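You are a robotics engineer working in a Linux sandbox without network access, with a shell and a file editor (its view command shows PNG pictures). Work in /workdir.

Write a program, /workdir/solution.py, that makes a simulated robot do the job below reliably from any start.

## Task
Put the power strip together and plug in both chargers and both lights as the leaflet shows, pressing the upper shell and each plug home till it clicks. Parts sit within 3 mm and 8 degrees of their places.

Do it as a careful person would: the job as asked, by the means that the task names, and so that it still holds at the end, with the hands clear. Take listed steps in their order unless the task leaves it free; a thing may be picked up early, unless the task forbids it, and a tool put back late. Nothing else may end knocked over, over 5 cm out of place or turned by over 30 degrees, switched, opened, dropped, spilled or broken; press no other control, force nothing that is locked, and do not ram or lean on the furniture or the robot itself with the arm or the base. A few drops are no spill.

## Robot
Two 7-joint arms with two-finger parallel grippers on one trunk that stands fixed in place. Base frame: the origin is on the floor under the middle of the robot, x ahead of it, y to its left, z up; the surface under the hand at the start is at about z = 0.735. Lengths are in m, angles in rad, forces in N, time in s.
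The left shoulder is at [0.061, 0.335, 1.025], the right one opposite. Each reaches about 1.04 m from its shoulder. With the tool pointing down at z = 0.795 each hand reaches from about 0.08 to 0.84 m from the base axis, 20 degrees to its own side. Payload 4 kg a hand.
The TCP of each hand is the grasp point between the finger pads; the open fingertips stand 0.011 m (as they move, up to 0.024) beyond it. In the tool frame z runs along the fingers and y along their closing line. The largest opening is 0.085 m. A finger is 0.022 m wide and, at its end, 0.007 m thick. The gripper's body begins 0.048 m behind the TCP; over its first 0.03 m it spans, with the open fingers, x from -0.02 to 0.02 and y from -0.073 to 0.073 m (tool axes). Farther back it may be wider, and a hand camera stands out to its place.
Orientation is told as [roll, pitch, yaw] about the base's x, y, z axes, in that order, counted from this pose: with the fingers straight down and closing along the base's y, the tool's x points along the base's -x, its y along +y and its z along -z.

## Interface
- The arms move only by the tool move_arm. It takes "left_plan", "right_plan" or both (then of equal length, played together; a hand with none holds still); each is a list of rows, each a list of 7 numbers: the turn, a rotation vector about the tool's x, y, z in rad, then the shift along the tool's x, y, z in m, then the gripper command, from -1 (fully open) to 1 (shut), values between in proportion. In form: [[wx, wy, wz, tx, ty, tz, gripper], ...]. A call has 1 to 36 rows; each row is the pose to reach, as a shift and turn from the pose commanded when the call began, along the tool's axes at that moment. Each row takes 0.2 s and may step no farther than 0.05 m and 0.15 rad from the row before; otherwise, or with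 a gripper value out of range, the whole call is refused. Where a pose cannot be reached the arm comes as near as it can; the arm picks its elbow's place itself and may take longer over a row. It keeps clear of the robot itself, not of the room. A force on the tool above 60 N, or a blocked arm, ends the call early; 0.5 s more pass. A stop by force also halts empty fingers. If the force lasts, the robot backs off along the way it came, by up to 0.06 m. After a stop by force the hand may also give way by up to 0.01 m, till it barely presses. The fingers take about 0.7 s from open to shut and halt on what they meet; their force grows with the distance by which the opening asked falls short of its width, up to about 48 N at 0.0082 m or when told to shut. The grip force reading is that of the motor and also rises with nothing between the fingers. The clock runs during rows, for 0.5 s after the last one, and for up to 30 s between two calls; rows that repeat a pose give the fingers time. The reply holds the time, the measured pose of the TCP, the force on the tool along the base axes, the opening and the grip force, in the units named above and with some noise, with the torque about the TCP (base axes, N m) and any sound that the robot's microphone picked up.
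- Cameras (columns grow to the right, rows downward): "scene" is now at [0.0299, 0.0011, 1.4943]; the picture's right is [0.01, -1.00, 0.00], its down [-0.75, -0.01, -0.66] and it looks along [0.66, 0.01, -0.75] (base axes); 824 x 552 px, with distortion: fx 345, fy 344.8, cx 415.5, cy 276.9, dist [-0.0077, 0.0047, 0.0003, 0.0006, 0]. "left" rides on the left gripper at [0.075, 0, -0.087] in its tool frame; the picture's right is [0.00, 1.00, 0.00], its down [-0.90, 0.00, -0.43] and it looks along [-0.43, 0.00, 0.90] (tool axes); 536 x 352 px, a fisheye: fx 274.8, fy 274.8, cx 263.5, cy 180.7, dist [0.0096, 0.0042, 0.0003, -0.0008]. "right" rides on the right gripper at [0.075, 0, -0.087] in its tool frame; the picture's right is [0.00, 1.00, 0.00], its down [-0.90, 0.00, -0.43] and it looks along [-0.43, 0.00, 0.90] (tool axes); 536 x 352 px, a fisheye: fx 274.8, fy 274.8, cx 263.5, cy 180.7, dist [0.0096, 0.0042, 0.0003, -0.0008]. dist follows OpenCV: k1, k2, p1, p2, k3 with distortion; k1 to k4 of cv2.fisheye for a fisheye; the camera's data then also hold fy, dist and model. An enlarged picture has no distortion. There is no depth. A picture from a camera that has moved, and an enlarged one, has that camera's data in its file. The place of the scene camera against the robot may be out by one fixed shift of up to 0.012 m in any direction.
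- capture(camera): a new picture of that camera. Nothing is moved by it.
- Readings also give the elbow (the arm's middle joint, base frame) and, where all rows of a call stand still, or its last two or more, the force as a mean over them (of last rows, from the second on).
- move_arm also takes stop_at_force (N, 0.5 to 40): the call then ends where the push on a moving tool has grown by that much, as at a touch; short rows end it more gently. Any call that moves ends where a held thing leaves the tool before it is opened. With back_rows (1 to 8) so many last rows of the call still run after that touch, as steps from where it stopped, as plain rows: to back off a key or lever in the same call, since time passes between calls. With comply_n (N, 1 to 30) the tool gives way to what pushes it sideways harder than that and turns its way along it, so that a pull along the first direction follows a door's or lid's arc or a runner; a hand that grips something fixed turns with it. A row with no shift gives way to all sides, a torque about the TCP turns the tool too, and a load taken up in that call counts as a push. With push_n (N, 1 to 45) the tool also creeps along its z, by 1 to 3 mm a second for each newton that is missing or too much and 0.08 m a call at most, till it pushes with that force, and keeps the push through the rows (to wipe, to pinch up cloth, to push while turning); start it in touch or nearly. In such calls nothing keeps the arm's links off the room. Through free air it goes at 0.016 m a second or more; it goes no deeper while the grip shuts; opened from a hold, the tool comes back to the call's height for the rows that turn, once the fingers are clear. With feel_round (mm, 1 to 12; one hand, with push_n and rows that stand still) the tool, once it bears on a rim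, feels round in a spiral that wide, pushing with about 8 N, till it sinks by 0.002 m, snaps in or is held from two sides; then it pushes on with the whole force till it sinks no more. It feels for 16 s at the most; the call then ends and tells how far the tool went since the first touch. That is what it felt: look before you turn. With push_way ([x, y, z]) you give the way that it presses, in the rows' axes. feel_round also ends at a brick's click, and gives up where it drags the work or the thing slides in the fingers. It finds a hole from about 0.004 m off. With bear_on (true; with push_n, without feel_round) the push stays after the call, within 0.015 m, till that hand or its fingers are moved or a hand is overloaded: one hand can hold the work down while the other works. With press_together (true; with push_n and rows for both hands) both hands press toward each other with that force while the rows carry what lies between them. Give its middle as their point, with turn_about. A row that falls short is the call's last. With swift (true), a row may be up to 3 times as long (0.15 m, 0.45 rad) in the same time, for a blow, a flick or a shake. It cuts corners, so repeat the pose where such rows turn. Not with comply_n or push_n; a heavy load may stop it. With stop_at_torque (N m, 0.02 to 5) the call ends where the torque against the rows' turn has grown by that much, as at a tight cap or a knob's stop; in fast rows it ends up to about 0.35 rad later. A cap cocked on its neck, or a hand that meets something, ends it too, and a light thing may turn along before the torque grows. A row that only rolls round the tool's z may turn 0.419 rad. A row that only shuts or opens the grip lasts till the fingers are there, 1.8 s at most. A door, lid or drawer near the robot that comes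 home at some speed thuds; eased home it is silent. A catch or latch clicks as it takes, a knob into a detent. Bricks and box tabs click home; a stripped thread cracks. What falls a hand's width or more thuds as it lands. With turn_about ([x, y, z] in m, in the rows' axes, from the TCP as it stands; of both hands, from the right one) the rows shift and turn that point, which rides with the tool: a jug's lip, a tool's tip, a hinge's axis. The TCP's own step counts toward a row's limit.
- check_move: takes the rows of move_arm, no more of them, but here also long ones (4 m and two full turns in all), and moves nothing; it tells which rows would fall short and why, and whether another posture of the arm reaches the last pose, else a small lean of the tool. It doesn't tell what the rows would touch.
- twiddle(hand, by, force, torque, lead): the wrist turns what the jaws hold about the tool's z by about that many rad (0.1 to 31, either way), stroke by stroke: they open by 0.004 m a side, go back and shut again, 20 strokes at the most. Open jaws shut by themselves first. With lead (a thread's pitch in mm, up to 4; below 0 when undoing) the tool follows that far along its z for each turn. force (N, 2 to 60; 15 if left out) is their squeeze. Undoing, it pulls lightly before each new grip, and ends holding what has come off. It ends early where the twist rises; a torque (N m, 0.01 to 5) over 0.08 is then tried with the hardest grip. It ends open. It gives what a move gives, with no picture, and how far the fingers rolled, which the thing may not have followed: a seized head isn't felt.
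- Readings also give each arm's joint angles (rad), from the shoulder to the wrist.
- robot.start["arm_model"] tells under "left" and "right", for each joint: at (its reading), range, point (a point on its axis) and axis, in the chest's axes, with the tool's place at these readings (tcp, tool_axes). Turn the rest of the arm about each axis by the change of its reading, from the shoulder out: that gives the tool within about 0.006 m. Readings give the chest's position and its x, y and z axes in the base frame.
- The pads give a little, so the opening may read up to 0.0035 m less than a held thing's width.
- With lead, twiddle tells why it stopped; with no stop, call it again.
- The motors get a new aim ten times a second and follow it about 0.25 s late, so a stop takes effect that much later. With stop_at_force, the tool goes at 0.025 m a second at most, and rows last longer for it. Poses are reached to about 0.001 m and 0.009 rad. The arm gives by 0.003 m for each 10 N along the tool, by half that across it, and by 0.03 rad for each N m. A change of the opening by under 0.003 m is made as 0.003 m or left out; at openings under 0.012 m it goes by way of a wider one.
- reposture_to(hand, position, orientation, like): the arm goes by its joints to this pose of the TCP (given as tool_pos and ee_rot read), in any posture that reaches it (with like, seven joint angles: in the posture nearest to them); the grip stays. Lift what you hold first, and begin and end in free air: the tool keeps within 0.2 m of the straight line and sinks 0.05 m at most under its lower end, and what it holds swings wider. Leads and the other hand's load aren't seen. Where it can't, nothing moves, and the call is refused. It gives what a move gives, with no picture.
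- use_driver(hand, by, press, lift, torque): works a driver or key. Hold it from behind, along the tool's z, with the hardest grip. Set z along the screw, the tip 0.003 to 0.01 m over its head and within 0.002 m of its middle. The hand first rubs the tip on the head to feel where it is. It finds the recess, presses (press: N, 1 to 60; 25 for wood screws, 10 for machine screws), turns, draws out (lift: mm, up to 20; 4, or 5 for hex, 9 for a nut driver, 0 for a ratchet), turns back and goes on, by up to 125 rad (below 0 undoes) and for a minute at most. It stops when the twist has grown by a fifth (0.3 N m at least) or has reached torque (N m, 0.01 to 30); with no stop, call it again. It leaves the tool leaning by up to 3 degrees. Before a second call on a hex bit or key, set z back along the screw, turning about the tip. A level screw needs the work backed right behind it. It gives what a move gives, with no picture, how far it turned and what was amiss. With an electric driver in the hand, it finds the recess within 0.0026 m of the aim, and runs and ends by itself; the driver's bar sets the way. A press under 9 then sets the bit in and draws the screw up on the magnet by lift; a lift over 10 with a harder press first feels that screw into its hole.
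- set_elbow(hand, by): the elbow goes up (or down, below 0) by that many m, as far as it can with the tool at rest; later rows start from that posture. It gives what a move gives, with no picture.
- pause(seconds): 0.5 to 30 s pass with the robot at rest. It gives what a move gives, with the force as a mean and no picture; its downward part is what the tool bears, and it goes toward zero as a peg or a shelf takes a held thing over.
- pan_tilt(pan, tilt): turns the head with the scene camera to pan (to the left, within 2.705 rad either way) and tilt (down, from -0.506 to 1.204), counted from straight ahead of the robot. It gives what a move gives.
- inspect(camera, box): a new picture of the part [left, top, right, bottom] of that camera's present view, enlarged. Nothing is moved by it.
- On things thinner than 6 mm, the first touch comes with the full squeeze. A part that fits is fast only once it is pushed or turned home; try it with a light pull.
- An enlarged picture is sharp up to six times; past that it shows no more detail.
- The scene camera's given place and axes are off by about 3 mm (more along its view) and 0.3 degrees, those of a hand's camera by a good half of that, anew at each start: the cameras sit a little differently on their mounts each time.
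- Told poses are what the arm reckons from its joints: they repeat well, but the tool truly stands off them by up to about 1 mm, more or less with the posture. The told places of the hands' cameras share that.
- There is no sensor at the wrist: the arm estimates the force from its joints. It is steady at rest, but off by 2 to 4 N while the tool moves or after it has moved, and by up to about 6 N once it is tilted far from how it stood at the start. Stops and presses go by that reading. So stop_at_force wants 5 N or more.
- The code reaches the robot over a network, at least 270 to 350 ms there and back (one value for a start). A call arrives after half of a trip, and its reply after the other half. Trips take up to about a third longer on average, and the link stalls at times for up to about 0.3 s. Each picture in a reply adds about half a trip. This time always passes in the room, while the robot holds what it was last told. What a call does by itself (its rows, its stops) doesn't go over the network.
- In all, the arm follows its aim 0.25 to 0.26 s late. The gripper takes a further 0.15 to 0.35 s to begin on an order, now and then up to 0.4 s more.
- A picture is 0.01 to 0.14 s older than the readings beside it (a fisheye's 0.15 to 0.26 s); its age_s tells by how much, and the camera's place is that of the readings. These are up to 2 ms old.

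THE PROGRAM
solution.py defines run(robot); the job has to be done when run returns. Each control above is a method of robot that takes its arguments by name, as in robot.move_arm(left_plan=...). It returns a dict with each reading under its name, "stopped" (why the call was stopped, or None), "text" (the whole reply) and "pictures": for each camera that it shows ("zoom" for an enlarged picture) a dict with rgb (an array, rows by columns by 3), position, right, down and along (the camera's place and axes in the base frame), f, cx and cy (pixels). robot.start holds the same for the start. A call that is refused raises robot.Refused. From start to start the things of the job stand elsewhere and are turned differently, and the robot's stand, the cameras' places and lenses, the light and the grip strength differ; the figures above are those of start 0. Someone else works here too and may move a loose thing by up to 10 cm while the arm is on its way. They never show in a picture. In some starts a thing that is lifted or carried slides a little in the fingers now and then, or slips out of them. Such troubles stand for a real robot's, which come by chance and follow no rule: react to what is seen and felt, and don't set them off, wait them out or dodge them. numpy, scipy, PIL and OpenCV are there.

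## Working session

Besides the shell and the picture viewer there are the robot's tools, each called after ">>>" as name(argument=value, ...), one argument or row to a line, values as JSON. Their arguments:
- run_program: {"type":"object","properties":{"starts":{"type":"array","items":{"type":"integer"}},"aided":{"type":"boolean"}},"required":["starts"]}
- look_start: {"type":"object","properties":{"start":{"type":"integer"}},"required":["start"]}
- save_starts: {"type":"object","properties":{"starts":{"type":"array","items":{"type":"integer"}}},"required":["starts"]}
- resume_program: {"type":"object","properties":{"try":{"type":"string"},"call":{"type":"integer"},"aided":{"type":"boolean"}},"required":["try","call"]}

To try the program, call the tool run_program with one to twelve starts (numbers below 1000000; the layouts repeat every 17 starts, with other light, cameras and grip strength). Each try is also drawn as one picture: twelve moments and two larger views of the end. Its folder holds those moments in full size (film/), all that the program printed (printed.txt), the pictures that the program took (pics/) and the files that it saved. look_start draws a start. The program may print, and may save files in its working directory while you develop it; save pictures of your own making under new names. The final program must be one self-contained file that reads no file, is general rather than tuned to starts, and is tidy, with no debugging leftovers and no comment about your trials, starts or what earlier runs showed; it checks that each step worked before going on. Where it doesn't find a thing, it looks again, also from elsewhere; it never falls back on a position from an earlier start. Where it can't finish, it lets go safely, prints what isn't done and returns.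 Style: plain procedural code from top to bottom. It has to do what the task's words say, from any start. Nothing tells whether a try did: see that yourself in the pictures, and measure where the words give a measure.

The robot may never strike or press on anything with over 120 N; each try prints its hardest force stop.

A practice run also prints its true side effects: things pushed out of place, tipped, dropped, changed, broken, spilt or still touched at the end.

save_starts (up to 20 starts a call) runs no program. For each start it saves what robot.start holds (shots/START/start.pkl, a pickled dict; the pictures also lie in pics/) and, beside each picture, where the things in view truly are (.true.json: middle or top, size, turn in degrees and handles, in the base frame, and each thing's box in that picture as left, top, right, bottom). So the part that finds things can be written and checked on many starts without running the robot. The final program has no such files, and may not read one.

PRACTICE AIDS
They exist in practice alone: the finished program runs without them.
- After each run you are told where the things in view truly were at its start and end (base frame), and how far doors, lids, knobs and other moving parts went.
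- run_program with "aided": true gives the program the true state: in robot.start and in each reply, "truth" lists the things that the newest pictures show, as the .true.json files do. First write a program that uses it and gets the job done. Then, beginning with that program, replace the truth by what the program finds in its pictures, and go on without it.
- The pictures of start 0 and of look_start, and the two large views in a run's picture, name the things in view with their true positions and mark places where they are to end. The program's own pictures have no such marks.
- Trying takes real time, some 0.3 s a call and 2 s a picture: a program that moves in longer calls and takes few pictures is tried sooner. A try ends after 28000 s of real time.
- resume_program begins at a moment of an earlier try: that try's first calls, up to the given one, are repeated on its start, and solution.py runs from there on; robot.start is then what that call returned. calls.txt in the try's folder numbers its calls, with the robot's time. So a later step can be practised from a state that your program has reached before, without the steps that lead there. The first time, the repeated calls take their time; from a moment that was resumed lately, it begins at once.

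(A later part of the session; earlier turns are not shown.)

>>> run_program(
  starts=[70,71,72,73,74,75],
  aided=true,
)

```text
start 70: the program ran to its end; ended at 1066 s after 456 calls; force stops 0; side effects: none; picture: runs/033_start70/film.png
truly, at the start (base frame, m): brass contact bar middle [0.715, 0.055, 0.751], turned -90.0 degrees; brass contact bar middle [0.775, 0.055, 0.751], turned -90.0 degrees; overload breaker middle [0.58, 0.295, 0.76], turned -84.0 degrees; rocker module middle [0.59, 0.23, 0.761], turned -95.0 degrees; charging module middle [0.67, 0.285, 0.759], turned -86.0 degrees; socket insert middle [0.76, 0.28, 0.759], turned -87.0 degrees; socket insert middle [0.75, 0.2, 0.759], turned -96.0 degrees; socket insert middle [0.628, -0.292, 0.759], turned 28.0 degrees; upper shell middle [0.67, 0.365, 0.759], turned 0.0 degrees; green travel charger middle [0.877, -0.3, 0.747], turned -65.0 degrees; pink travel charger middle [0.802, -0.352, 0.747], turned -39.0 degrees; orange night light middle [0.549, -0.25, 0.759], turned 118.0 degrees; purple stick lamp middle [0.75, -0.095, 0.777], turned -90.0 degrees; lower shell middle [0.61, 0.04, 0.75], turned -90.0 degrees; blue work board middle [0.67, 0.04, 0.748], turned -90.0 degrees
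truly, at the end (base frame, m): brass contact bar middle [0.6, 0.028, 0.755], turned -90.0 degrees; brass contact bar middle [0.62, 0.029, 0.755], turned -90.0 degrees; overload breaker middle [0.61, 0.145, 0.764], turned -90.0 degrees; rocker module middle [0.609, 0.117, 0.765], turned -90.0 degrees; charging module middle [0.61, -0.068, 0.763], turned -90.0 degrees; socket insert middle [0.61, 0.077, 0.763], turned -90.0 degrees; socket insert middle [0.61, 0.028, 0.763], turned -90.0 degrees; socket insert middle [0.61, -0.019, 0.763], turned 90.0 degrees; upper shell middle [0.61, 0.04, 0.763], turned -90.0 degrees; green travel charger middle [0.611, 0.076, 0.791], turned 90.0 degrees; pink travel charger middle [0.611, 0.028, 0.791], turned -90.0 degrees; orange night light middle [0.609, -0.02, 0.793], turned 90.0 degrees; purple stick lamp middle [0.611, -0.068, 0.798], turned -90.0 degrees
Trouble: the rocker module was dropped for practice
Trouble: the charging module was dropped for practice
Trouble: the socket insert was dropped for practice
Trouble: the socket insert was dropped for practice
Trouble: the upper shell was dropped for practice
Trouble: the night light was dropped for practice
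The power strip is together and all four plugs have clicked home.

start 71: the program ran to its end; ended at 1372 s after 410 calls; force stops 0; side effects: none; picture: runs/033_start71/film.png
truly, at the start (base frame, m): brass contact bar middle [0.715, 0.105, 0.751], turned -90.0 degrees; brass contact bar middle [0.775, 0.105, 0.751], turned -90.0 degrees; overload breaker middle [0.58, 0.345, 0.76], turned -84.0 degrees; rocker module middle [0.59, 0.28, 0.761], turned -95.0 degrees; charging module middle [0.67, 0.335, 0.759], turned -86.0 degrees; socket insert middle [0.76, 0.33, 0.759], turned -87.0 degrees; socket insert middle [0.75, 0.25, 0.759], turned -96.0 degrees; socket insert middle [0.823, -0.227, 0.754], turned -57.0 degrees; upper shell middle [0.67, 0.415, 0.759], turned 0.0 degrees; green travel charger middle [0.75, -0.17, 0.773], turned -90.0 degrees; pink travel charger middle [0.597, -0.23, 0.756], turned 33.0 degrees; orange night light middle [0.686, -0.254, 0.759], turned -31.0 degrees; purple stick lamp middle [0.75, -0.045, 0.777], turned -90.0 degrees; lower shell middle [0.61, 0.09, 0.75], turned -90.0 degrees; blue work board middle [0.67, 0.09, 0.748], turned -90.0 degrees
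truly, at the end (base frame, m): brass contact bar middle [0.602, 0.079, 0.755], turned -90.0 degrees; brass contact bar middle [0.621, 0.078, 0.755], turned -90.0 degrees; overload breaker middle [0.611, 0.19, 0.766], turned -86.0 degrees; rocker module middle [0.611, 0.166, 0.766], turned -90.0 degrees; charging module middle [0.612, -0.018, 0.763], turned -90.0 degrees; socket insert middle [0.611, 0.126, 0.763], turned 90.0 degrees; socket insert middle [0.611, 0.079, 0.763], turned -90.0 degrees; socket insert middle [0.611, 0.03, 0.763], turned 90.0 degrees; upper shell middle [0.611, 0.09, 0.765], turned -90.0 degrees; green travel charger middle [0.751, -0.17, 0.773], turned -90.0 degrees; pink travel charger middle [0.598, -0.23, 0.756], turned 75.0 degrees; orange night light middle [0.687, -0.254, 0.759], turned -31.0 degrees; purple stick lamp middle [0.751, -0.045, 0.777], turned -90.0 degrees
Trouble: the rocker module was dropped for practice
Trouble: the rocker module isn't home
Trouble: the socket insert was dropped for practice
Trouble: the socket insert was dropped for practice
Trouble: the upper shell was dropped for practice
Trouble: the upper shell slipped out of the fingers
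Trouble: the upper shell isn't home
Trouble: the left hand was stopped: stopped in row 3 (left hand): the held thing left the tool; the commanded pose is now the measured one
Trouble: the left hand was stopped: stopped in row 3 (left hand): the held thing left the tool; the commanded pose is now the measured one
Trouble: the upper shell isn't home
Trouble: the left hand was stopped: stopped in row 3 (left hand): the held thing left the tool; the commanded pose is now the measured one
Trouble: the upper shell doesn't click
Not done: upper shell, green charger, pink charger, night light, stick lamp.

start 72: the program ran to its end; ended at 1109 s after 475 calls; force stops 0; side effects: none; picture: runs/033_start72/film.png
truly, at the start (base frame, m): brass contact bar middle [0.715, 0.155, 0.751], turned -90.0 degrees; brass contact bar middle [0.775, 0.155, 0.751], turned -90.0 degrees; overload breaker middle [0.58, 0.395, 0.76], turned -84.0 degrees; rocker module middle [0.59, 0.33, 0.761], turned -95.0 degrees; charging module middle [0.67, 0.385, 0.759], turned -86.0 degrees; socket insert middle [0.76, 0.38, 0.759], turned -87.0 degrees; socket insert middle [0.75, 0.3, 0.759], turned -96.0 degrees; socket insert middle [0.61, -0.075, 0.759], turned -82.0 degrees; upper shell middle [0.67, 0.465, 0.759], turned 0.0 degrees; green travel charger middle [0.775, -0.256, 0.75], turned -90.0 degrees; pink travel charger middle [0.837, -0.192, 0.753], turned 0.0 degrees; orange night light middle [0.622, -0.161, 0.759], turned -28.0 degrees; purple stick lamp middle [0.75, 0.005, 0.777], turned -90.0 degrees; lower shell middle [0.61, 0.14, 0.75], turned -90.0 degrees; blue work board middle [0.67, 0.14, 0.748], turned -90.0 degrees
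truly, at the end (base frame, m): brass contact bar middle [0.6, 0.128, 0.755], turned -90.0 degrees; brass contact bar middle [0.62, 0.127, 0.755], turned -90.0 degrees; overload breaker middle [0.611, 0.244, 0.764], turned -90.0 degrees; rocker module middle [0.61, 0.217, 0.765], turned -90.0 degrees; charging module middle [0.609, 0.032, 0.763], turned 90.0 degrees; socket insert middle [0.61, 0.176, 0.763], turned -90.0 degrees; socket insert middle [0.61, 0.128, 0.763], turned -90.0 degrees; socket insert middle [0.61, 0.08, 0.763], turned -90.0 degrees; upper shell middle [0.61, 0.14, 0.763], turned -90.0 degrees; green travel charger middle [0.611, 0.176, 0.791], turned -90.0 degrees; pink travel charger middle [0.611, 0.128, 0.791], turned -90.0 degrees; orange night light middle [0.611, 0.08, 0.793], turned -90.0 degrees; purple stick lamp middle [0.61, 0.032, 0.798], turned -90.0 degrees
Trouble: the rocker module was dropped for practice
Trouble: the charging module was dropped for practice
Trouble: the left hand fell short
Trouble: the socket insert was dropped for practice
Trouble: the pink charger was dropped for practice
Trouble: the night light was dropped for practice
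Trouble: the stick lamp was dropped for practice
The power strip is together and all four plugs have clicked home.

start 73: the program ran to its end; ended at 497 s after 173 calls; force stops 0; side effects: none; picture: runs/033_start73/film.png
truly, at the start (base frame, m): brass contact bar middle [0.715, 0.055, 0.751], turned -90.0 degrees; brass contact bar middle [0.775, 0.055, 0.751], turned -90.0 degrees; overload breaker middle [0.58, 0.295, 0.76], turned -84.0 degrees; rocker module middle [0.59, 0.23, 0.761], turned -95.0 degrees; charging module middle [0.67, 0.285, 0.759], turned -86.0 degrees; socket insert middle [0.76, 0.28, 0.759], turned -87.0 degrees; socket insert middle [0.75, 0.2, 0.759], turned -96.0 degrees; socket insert middle [0.579, -0.259, 0.759], turned -12.0 degrees; upper shell middle [0.67, 0.365, 0.759], turned 0.0 degrees; green travel charger middle [0.65, -0.246, 0.756], turned -71.0 degrees; pink travel charger middle [0.861, -0.218, 0.747], turned -86.0 degrees; orange night light middle [0.733, -0.246, 0.775], turned 42.0 degrees; purple stick lamp middle [0.75, -0.095, 0.777], turned -90.0 degrees; lower shell middle [0.61, 0.04, 0.75], turned -90.0 degrees; blue work board middle [0.67, 0.04, 0.748], turned -90.0 degrees
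truly, at the end (base frame, m): brass contact bar middle [0.601, 0.028, 0.755], turned -90.0 degrees; brass contact bar middle [0.619, 0.027, 0.755], turned -90.0 degrees; overload breaker middle [0.61, 0.143, 0.764], turned -90.0 degrees; rocker module middle [0.61, 0.115, 0.765], turned -90.0 degrees; charging module middle [0.67, 0.285, 0.759], turned -86.0 degrees; socket insert middle [0.76, 0.28, 0.759], turned -87.0 degrees; socket insert middle [0.75, 0.2, 0.759], turned -96.0 degrees; socket insert middle [0.579, -0.259, 0.759], turned -12.0 degrees; upper shell middle [0.67, 0.365, 0.759], turned 0.0 degrees; green travel charger middle [0.65, -0.246, 0.756], turned -88.0 degrees; pink travel charger middle [0.861, -0.218, 0.747], turned -86.0 degrees; orange night light middle [0.733, -0.246, 0.775], turned 42.0 degrees; purple stick lamp middle [0.75, -0.095, 0.777], turned -90.0 degrees
Trouble: the overload breaker was dropped for practice
Trouble: the rocker module was dropped for practice
Trouble: the rocker module isn't where it was
Trouble: the rocker module isn't where it was
Trouble: the rocker module isn't where it was
Trouble: the fingers didn't close squarely on the rocker module
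Trouble: the rocker module isn't where it was
Trouble: the rocker module isn't where it was
Trouble: the rocker module isn't where it was
Not done: rocker module, charging module, socket insert, socket insert, socket insert, upper shell, green charger, pink charger, night light, stick lamp.

start 74: the program ran to its end; ended at 1000 s after 411 calls; force stops 0; side effects: none; picture: runs/033_start74/film.png
truly, at the start (base frame, m): brass contact bar middle [0.715, 0.005, 0.751], turned -90.0 degrees; brass contact bar middle [0.775, 0.005, 0.751], turned -90.0 degrees; overload breaker middle [0.58, 0.245, 0.76], turned -84.0 degrees; rocker module middle [0.59, 0.18, 0.761], turned -95.0 degrees; charging module middle [0.67, 0.235, 0.759], turned -86.0 degrees; socket insert middle [0.76, 0.23, 0.759], turned -87.0 degrees; socket insert middle [0.75, 0.15, 0.759], turned -96.0 degrees; socket insert middle [0.863, -0.412, 0.75], turned 130.0 degrees; upper shell middle [0.67, 0.315, 0.759], turned 0.0 degrees; green travel charger middle [0.688, -0.299, 0.756], turned -49.0 degrees; pink travel charger middle [0.845, -0.277, 0.75], turned 1.0 degrees; orange night light middle [0.654, -0.359, 0.759], turned 103.0 degrees; purple stick lamp middle [0.75, -0.145, 0.777], turned -90.0 degrees; lower shell middle [0.61, -0.01, 0.75], turned -90.0 degrees; blue work board middle [0.67, -0.01, 0.748], turned -90.0 degrees
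truly, at the end (base frame, m): brass contact bar middle [0.601, -0.022, 0.755], turned -90.0 degrees; brass contact bar middle [0.619, -0.021, 0.755], turned -90.0 degrees; overload breaker middle [0.61, 0.095, 0.764], turned -90.0 degrees; rocker module middle [0.61, 0.068, 0.765], turned -90.0 degrees; charging module middle [0.61, -0.118, 0.763], turned -90.0 degrees; socket insert middle [0.61, 0.027, 0.763], turned -90.0 degrees; socket insert middle [0.61, -0.021, 0.763], turned -90.0 degrees; socket insert middle [0.61, -0.07, 0.763], turned 90.0 degrees; upper shell middle [0.61, -0.009, 0.763], turned -90.0 degrees; green travel charger middle [0.611, 0.027, 0.791], turned 90.0 degrees; pink travel charger middle [0.611, -0.021, 0.791], turned 90.0 degrees; orange night light middle [0.61, -0.069, 0.792], turned -90.0 degrees; purple stick lamp middle [0.61, -0.118, 0.799], turned -90.0 degrees
Trouble: the rocker module was dropped for practice
Trouble: the socket insert was dropped for practice
Trouble: the socket insert was dropped for practice
Trouble: the upper shell was dropped for practice
Trouble: the pink charger was dropped for practice
The power strip is together and all four plugs have clicked home.

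start 75: the program ran to its end; ended at 1233 s after 502 calls; force stops 0; side effects: none; picture: runs/033_start75/film.png
truly, at the start (base frame, m): brass contact bar middle [0.715, 0.055, 0.751], turned -90.0 degrees; brass contact bar middle [0.775, 0.055, 0.751], turned -90.0 degrees; overload breaker middle [0.58, 0.295, 0.76], turned -84.0 degrees; rocker module middle [0.59, 0.23, 0.761], turned -95.0 degrees; charging module middle [0.67, 0.285, 0.759], turned -86.0 degrees; socket insert middle [0.76, 0.28, 0.759], turned -87.0 degrees; socket insert middle [0.75, 0.2, 0.759], turned -96.0 degrees; socket insert middle [0.8, -0.343, 0.754], turned -179.0 degrees; upper shell middle [0.67, 0.365, 0.759], turned 0.0 degrees; green travel charger middle [0.623, -0.268, 0.756], turned 75.0 degrees; pink travel charger middle [0.686, -0.235, 0.756], turned -98.0 degrees; orange night light middle [0.714, -0.326, 0.759], turned 91.0 degrees; purple stick lamp middle [0.75, -0.095, 0.777], turned -90.0 degrees; lower shell middle [0.61, 0.04, 0.75], turned -90.0 degrees; blue work board middle [0.67, 0.04, 0.748], turned -90.0 degrees; teal pyjama shorts middle [0.735, 0.12, 0.635], its own corners (two of the hem, then the upper outer ends) [[0.497, 0.437, 0.639], [0.497, -0.198, 0.639], [0.977, -0.079, 0.639], [0.976, 0.314, 0.644]], the middle of its top edge [0.977, 0.12, 0.635], 100% lying open
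truly, at the end (base frame, m): brass contact bar middle [0.601, 0.029, 0.755], turned -90.0 degrees; brass contact bar middle [0.619, 0.029, 0.755], turned -90.0 degrees; overload breaker middle [0.61, 0.144, 0.764], turned -90.0 degrees; rocker module middle [0.609, 0.116, 0.765], turned -90.0 degrees; charging module middle [0.61, -0.069, 0.763], turned -90.0 degrees; socket insert middle [0.61, 0.075, 0.763], turned 90.0 degrees; socket insert middle [0.61, 0.027, 0.763], turned -90.0 degrees; socket insert middle [0.611, -0.021, 0.763], turned 90.0 degrees; upper shell middle [0.61, 0.039, 0.763], turned -90.0 degrees; green travel charger middle [0.611, 0.075, 0.791], turned 90.0 degrees; pink travel charger middle [0.611, 0.027, 0.791], turned -90.0 degrees; orange night light middle [0.611, -0.021, 0.793], turned 90.0 degrees; purple stick lamp middle [0.61, -0.069, 0.797], turned -90.0 degrees
Trouble: the overload breaker was dropped for practice
Trouble: the charging module was dropped for practice
Trouble: the socket insert isn't where it was
Trouble: the socket insert was dropped for practice
Trouble: the socket insert was dropped for practice
Trouble: the socket insert was dropped for practice
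Trouble: the green charger was dropped for practice
Trouble: the pink charger was dropped for practice
Trouble: the night light was dropped for practice
Trouble: the stick lamp was dropped for practice
The power strip is together and all four plugs have clicked home.
```

```bash
cd /workdir && ls && wc -l src/*.py && cat build.sh
```

```text
build.sh
dev
pics
resume.sh
runs
shots
solution.py
src
start0
   131 src/a_geom.py
   154 src/b_models.py
   220 src/c_fit.py
   149 src/d_arm.py
   303 src/e_find.py
   297 src/f_plan.py
    95 src/g_travel.py
   307 src/h_look.py
   347 src/i_steps.py
  2003 total
#!/bin/bash
# build.sh [final | extra files...]
cd /workdir
if [ "$1" = final ]; then cat src/*.py > solution.py; else cat src/*.py dev/debug.py "$@" > solution.py; fi
python3 -c "import ast,sys; ast.parse(open('solution.py').read())" && python3 -m pyflakes solution.py 2>/dev/null | head
```

```bash
cd /workdir && cat src/i_steps.py
```

```text
# ---------------------------------------------------------------------------
# Taking a part and putting it in.
# ---------------------------------------------------------------------------

SQUEEZE = 9.0
SEAT_SLACK = 3.5
GIVE = 0.4
PUSH_STEP = 13.0
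GENTLE_PUSH = 12.0
FIRM_PUSH = 29.0
HARDEST_PUSH = 52.0


def first_feasible(world, thing, plans):
    """The first of the plans that hasn't failed twice and that the robot says it can reach."""
    for plan in [plan for plan in plans if untried(thing, plan)][:10]:
        start, end = thing["pose"] @ plan["grasp"], plan["target"] @ plan["grasp"]
        park(world, OTHER[plan["hand"]])
        if in_reach(world, plan["hand"], [raised(start, LOOK_RISE), start, raised(end, 60), end]):
            return plan
    return None


def choose_plan(world, thing, aside):
    """A plan to put a thing in, to pass it on or to move it to a better place first; with aside, only to move it."""
    kind, maps = KINDS[thing["kind"]], graded_maps(world, thing)
    picks = picks_for(world, thing["kind"], thing["pose"], maps)
    plan = None if aside else first_feasible(world, thing, seating_plans(world, thing, picks, maps))
    if plan is None and not aside and np.ptp(kind["body"]["skin"][:, 0]) > 100:
        plan = first_feasible(world, thing, passing_plans(world, thing, picks, maps))
    if plan is None or (plan["worth"] < -3.5 and thing["stagings"] < 2 and kind["reversible"]):
        return first_feasible(world, thing, staging_plans(world, thing, picks, maps)) or plan
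    return plan


def untried(thing, plan):
    misses = [off_by(thing["pose"] @ plan["grasp"], earlier) for earlier in thing["grips"]]
    return sum(gap < 5 and twist < 0.25 for gap, twist in misses) < 2


def approach(world, thing, aside=False):
    """Brings a hand over a thing, with a plan that still suits what the hand's camera shows there."""
    for _ in range(5):
        plan, planned = choose_plan(world, thing, aside), thing["pose"]
        if plan is None:
            return None
        travel(world, plan["hand"], raised(planned @ plan["grasp"], LOOK_RISE), plan["opening"])
        look_closely(world, plan["hand"], thing)
        grip = thing["pose"] @ plan["grasp"]
        clear = clearance_grades(graded_maps(world, thing), grip[:3, :3], grip[None, :3, 3], plan["width"],
                                 (plan["opening"] - plan["width"]) / 2)[0]
        if clear and alike(body_of(thing), planned, thing["pose"], 8, 0.15):
            return plan
    raise Trouble(f"the {thing['kind']} keeps showing in a different place")


def close_on(world, thing, plan):
    """Shuts the fingers on a thing that lies between them, and notes how they hold it."""
    hand, arm = plan["hand"], world[plan["hand"]]
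    follow(world, hand, [arm["aim"]], max(0.0, plan["width"] - SQUEEZE), touching=True)
    if not -min(3.6, plan["width"] / 2) < arm["width"] - plan["width"] < 2:
        follow(world, hand, [arm["aim"]], plan["opening"], touching=True)
        thing.update(views=[], fallen=True)
        raise Trouble(f"the fingers didn't close squarely on the {thing['kind']}")
    grasp = inv(thing["pose"]) @ arm["pose"]
    grasp[:3, 3] += grasp[:3, 1] * ((plan["grasp"] - grasp)[:3, 3] @ grasp[:3, 1])
    arm.update(load=thing, grasp=grasp, held_width=arm["width"], origin=thing["pose"])
    thing.update(clicks=world["clicks"], views=[], presses=0)


def grip(world, thing, plan):
    """Takes hold of a thing from above. A fallen bar gives little to hold, so the fingertips feel their way deeper."""
    hand, pose = plan["hand"], thing["pose"] @ plan["grasp"]
    thing["grips"].append(pose)
    go(world, hand, raised(pose, 0.7 * LOOK_RISE), step=15.0)
    short = lower(world, hand, pose)
    if short > 2.5:
        thing.update(views=[], flat=False)
        raise Trouble(f"the fingers met something on the way to the {thing['kind']}")
    if thing["kind"] == "contact bar" and (thing["fallen"] or "onward" in plan):
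        lower(world, hand, raised(pose, -4), step=1.0)
        move(world, hand, raised(pose, height_over(world, hand, pose)), touching=True)
    close_on(world, thing, plan)
    for other in neighbours(world, thing, 5):
        other["views"] = []


def pass_on(world, plan):
    """Gives the held thing to the other hand."""
    hand, onward = plan["hand"], plan["onward"]
    arm, thing, taker = world[hand], world[hand]["load"], onward["hand"]
    travel(world, hand, plan["target"] @ arm["grasp"])
    held, back = arm["pose"] @ inv(arm["grasp"]), frame((0, 0, -LOOK_RISE))
    go(world, taker, held @ onward["grasp"] @ back, opening=onward["opening"], settle=2)
    view = enlarge(world, taker, apply(held, body_of(thing)["skin"]), 18)
    thing["pose"], score, _ = fit_pose(body_of(thing), held, [view], (3, 3, 0.5, 2, 0.5, 10),
                                       [(hand_cover(arm["width"]), arm["pose"])], (12, 5, 2, 1, 0.6), held)
    if score < 0.2:
        raise Trouble(f"the {thing['kind']} isn't seen in the fingers")
    go(world, taker, thing["pose"] @ onward["grasp"] @ back, step=15.0)
    go(world, taker, thing["pose"] @ onward["grasp"], step=5.0, stop_at_force=TOUCH)
    close_on(world, thing, onward)
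    world[taker]["origin"], arm["load"] = raised(onward["target"], 10), None
    follow(world, hand, [arm["aim"]], plan["opening"], touching=True)
    go(world, hand, arm["aim"] @ back, step=12.0)


def let_go(world, hand):
    arm = world[hand]
    arm["load"]["pose"] = arm["load"]["last"] = arm["pose"] @ inv(arm["grasp"])
    arm["load"] = None
    follow(world, hand, [arm["aim"]], arm["width"] + 1 + 2 * release_spread(arm["width"]), touching=True)
    go(world, hand, raised(arm["aim"], LOOK_RISE + max(0.0, arm["pose"][2, 3] - arm["aim"][2, 3])), step=12.0, settle=1)


def clicked(world, thing):
    """Whether a click has been heard since the thing was last gripped."""
    return world["clicks"] > thing.get("clicks", np.inf)


def press_home(world, hand, thing, home, resting_force, most=HARDEST_PUSH):
    """Pushes straight down, harder and harder, till the thing clicks; but gently while it is high over its place."""
    arm, start = world[hand], world[hand]["aim"]
    if clicked(world, thing) or "clicks" not in KINDS[thing["kind"]]:
        return
    for _ in range(12):
        force, gap = arm["force"] - resting_force, height_over(world, hand, home)
        wanting = (most if gap < KINDS[thing["kind"]]["clicks"] else GENTLE_PUSH) - force[2]
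        if clicked(world, thing) or wanting < 3 or gap < -4:
            break
        step = GIVE * (force * (0.6, 0.6, 0) - min(PUSH_STEP, wanting) * EZ)
        if move(world, hand, moved(arm["aim"], step), step=1.5, settle=1, touching=True):
            break
    move(world, hand, raised(start, height_over(world, hand, start)), step=4.0, touching=True)


def feel_for_seat(world, hand):
    """Lets the tool feel round, with a light push straight down, till what it holds sinks into its seat."""
    arm = world[hand]
    follow(world, hand, [arm["aim"]] * 2, touching=True, feel_round=5, push_n=GENTLE_PUSH,
           push_way=(-arm["aim"][2, :3]).tolist())
    arm["aim"], world["jolted"] = arm["pose"], True


def fingers_across(world, point):
    """The easiest hand, and its pose at a point, with the fingers down and closing across the strip."""
    return easiest(world, [tool_pose(point, turn_of(world["strip"])[2] + turn) for turn in (0, np.pi)])


def press_on_top(world, thing, goal):
    """Presses a thing that stands in its seat home with the fingertips."""
    kind = KINDS[thing["kind"]]
    opening = kind.get("press_opening", 0.0)
    hand, home = fingers_across(world, apply(goal, (0, 0, kind["body"]["skin"][:, 2].max() + fingertip(opening))))
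    travel(world, hand, raised(home, 30), opening)
    home, resting_force = arm_error(world, hand) @ home, world[hand]["force"]
    thing.update(clicks=world["clicks"], views=[], presses=thing["presses"] + 1)
    go_over(world, hand, home)
    lower(world, hand, raised(home, -3), step=3.5)
    press_home(world, hand, thing, raised(home, 1), resting_force)
    go(world, hand, raised(home, LOOK_RISE), step=12.0)
    if not clicked(world, thing):
        raise Trouble(f"the {thing['kind']} doesn't click")


def true_up_bars(world):
    """Stands up and slides back a contact bar that a jolt has moved in its slot, by a pinch at the last socket."""
    hand, middle = fingers_across(world, apply(world["strip"], (SOCKETS[-1], 0, 13.5 + fingertip(3))))
    world["jolted"] = False
    for _ in range(5):
        travel(world, hand, raised(middle, LOOK_RISE), FULL_OPENING)
        error, crooked = crooked_bars(world, hand)
        if not crooked:
            return
        bar, slid = crooked[0]
        pinch = moved(error @ middle, bar["goal"][1] * world["strip"][:3, 1])
        go(world, hand, raised(pinch, 20), step=12.0, opening=13.0, settle=4)
        if lower(world, hand, pinch, step=3.0) < 2.5:
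            follow(world, hand, [world[hand]["aim"]], 0.0, touching=True)
            move(world, hand, moved(world[hand]["aim"], -slid * world["strip"][:3, 0]), step=1.5, touching=True)
            follow(world, hand, [world[hand]["aim"]], 13.0, touching=True)
        go(world, hand, raised(pinch, LOOK_RISE), step=12.0)
    print("A contact bar still looks crooked in its slot.")


def set_down(world, hand, target):
    """Lowers the held thing straight down till it rests, at about the target's height, and lets go."""
    arm = world[hand]
    lower(world, hand, raised(arm["aim"], (target @ arm["grasp"] - arm["aim"])[2, 3] - 10), step=3.0)
    let_go(world, hand)


def stage(world, hand, target):
    """Moves the held thing to a free place."""
    arm, thing = world[hand], world[hand]["load"]
    travel(world, hand, raised(target @ arm["grasp"], 20))
    look_at_load(world, hand)
    go_over(world, hand, target @ arm["grasp"])
    set_down(world, hand, target)
    thing.update(flat=True, fallen=False, stagings=thing["stagings"] + 1)


def set_in(world, hand, goal):
    """Puts the held thing into its seat and presses it home if it is to click."""
    arm, thing = world[hand], world[hand]["load"]
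    kind = KINDS[thing["kind"]]
    drop, aside = kind.get("drop", 0.0), kind.get("aside", 0.0) * world["strip"][:3, 1]
    entered = kind.get("clicks", drop + SEAT_SLACK)
    for _ in range(3):
        travel(world, hand, moved(goal @ arm["grasp"], aside + (kind["depth"] + 20) * EZ))
        look_at_load(world, hand)
        seen_goal = arm_error(world, hand) @ goal
        home = seen_goal @ arm["grasp"]
        go_over(world, hand, home)
        resting_force = arm["force"]
        if lower(world, hand, raised(home, kind["depth"] + 4)) > 2:
            continue
        lower(world, hand, raised(home, drop or -3), step=2.0)
        press_home(world, hand, thing, home, resting_force, FIRM_PUSH)
        if not clicked(world, thing) and height_over(world, hand, home) > min(entered, 0.6 * kind["depth"]):
            feel_for_seat(world, hand)
        press_home(world, hand, thing, home, resting_force)
        if height_over(world, hand, home) < entered:
            let_go(world, hand)
            if clicked(world, thing) if "clicks" in kind else seated(world, hand, thing, seen_goal):
                return
            thing.update(flat=False, fallen=True)
            raise Trouble(f"the {thing['kind']} isn't home")
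    raise Trouble(f"the {thing['kind']} doesn't go into its seat")


def push_clear(world, thing):
    """Pushes a thing with the shut fingertips to where it can be gripped."""
    hand, start, shift = pushing_plan(world, thing)
    travel(world, hand, raised(start, 30), 0.0)
    thing.update(pose=moved(thing["pose"], shift), fallen=True, views=[], grips=[])
    if lower(world, hand, start, step=3.0) < 2:
        move(world, hand, moved(start, shift + 4 * unit(shift)), step=4.0, touching=True, stop_at_force=TOUCH)
    go(world, hand, moved(world[hand]["aim"], LOOK_RISE * EZ - 10 * unit(shift)), step=12.0)


def clear_away(world, thing):
    """Makes room for the fingers around a thing, by moving a neighbour or else the thing itself."""
    for other in neighbours(world, thing, 30):
        make_sure_of(world, other)
        plan = other["kind"] != "contact bar" and approach(world, other, aside=True)
        if plan:
            grip(world, other, plan)
            return stage(world, plan["hand"], plan["target"])
    push_clear(world, thing)


def seat_under(world, thing):
    """The goal at which a thing already stands, if there is one; it may be yet to press home or to true up."""
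    kind = KINDS[thing["kind"]]
    along, across, lean = kind.get("play", (2.0, 2.0, 0.1))
    for goal in goals_of(world, thing):
        shift, turn = (inv(goal) @ thing["pose"])[:3, 3], turn_of(inv(goal) @ thing["pose"])
        if ((np.abs(shift[:2]) < (along, across)).all() and -4 < shift[2] < kind.get("clicks", SEAT_SLACK)
                and (np.abs(turn) < (lean, 0.1, 0.1)).all()):
            return goal
    return None


def advance(world, thing):
    """Takes the next step with a thing: frees it, moves it nearer or puts it in. Returns its goal once it is in."""
    if thing["pose"] is None:
        find_again(world, thing)
    make_sure_of(world, thing)
    goal = seat_under(world, thing)
    if goal is not None and thing["presses"] < 2:
        if "clicks" in KINDS[thing["kind"]] and not clicked(world, thing):
            press_on_top(world, thing, goal)
        return goal
    bars_in_doubt = world["jolted"] and "clicks" not in KINDS[thing["kind"]] and thing["kind"] != "contact bar"
    on_bars = bars_in_doubt and over_strip(world, centre_of(thing))
    if bars_in_doubt and not on_bars:
        true_up_bars(world)
    plan = approach(world, thing, aside=on_bars and thing["kind"] == "socket insert")
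    if plan is None:
        clear_away(world, thing)
        return None
    grip(world, thing, plan)
    if "onward" in plan:
        pass_on(world, plan)
        plan = plan["onward"]
    if not plan["seated"]:
        stage(world, plan["hand"], plan["target"])
        return None
    set_in(world, plan["hand"], plan["target"])
    return plan["target"]


def clear_hands(world):
    """Puts back what is still held, or puts it down where the hand is, and parks both arms."""
    for hand in HANDS:
        arm = world[hand]
        if arm["load"] and arm["width"] < arm["held_width"] - min(4, arm["held_width"] / 2):
            lose_load(arm)
        if arm["load"]:
            with contextlib.suppress(Trouble):
                travel(world, hand, raised(arm["origin"] @ arm["grasp"], 20))
        if arm["load"]:
            arm["load"]["flat"] = False
            set_down(world, hand, arm["origin"])
    for hand in HANDS:
        try:
            park(world, hand)
        except Trouble:
            unwind(world, hand)


# ---------------------------------------------------------------------------
# The job.
# ---------------------------------------------------------------------------

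MOST_TRIES = 12
CHECKED_AFTER = ("charging module", "socket insert", "stick lamp")


def run(robot):
    world, troubled = new_world(robot), False
    while left_to_do(world) and left_to_do(world)[0]["tries"] < MOST_TRIES:
        thing = left_to_do(world)[0]
        thing["tries"] += 1
        try:
            if troubled:
                clear_hands(world)
            troubled = False
            if not world["ready"]:
                get_bearings(world)
            goal = advance(world, thing)
            if goal is not None:
                thing.update(pose=goal, last=goal, done=True, fallen=False)
                if thing["kind"] in CHECKED_AFTER and all(rest["kind"] != thing["kind"] for rest in left_to_do(world)):
                    survey(world, scene_views(world))
        except (Trouble, robot.Refused) as trouble:
            print("Trouble:", trouble)
            troubled = world["jolted"] = True
    try:
        clear_hands(world)
    except (Trouble, robot.Refused) as trouble:
        print("The hands aren't clear:", trouble)
    undone = ", ".join(thing["kind"] for thing in left_to_do(world))
    print(f"Not done: {undone}." if undone else "The power strip is together and all four plugs have clicked home.")
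```

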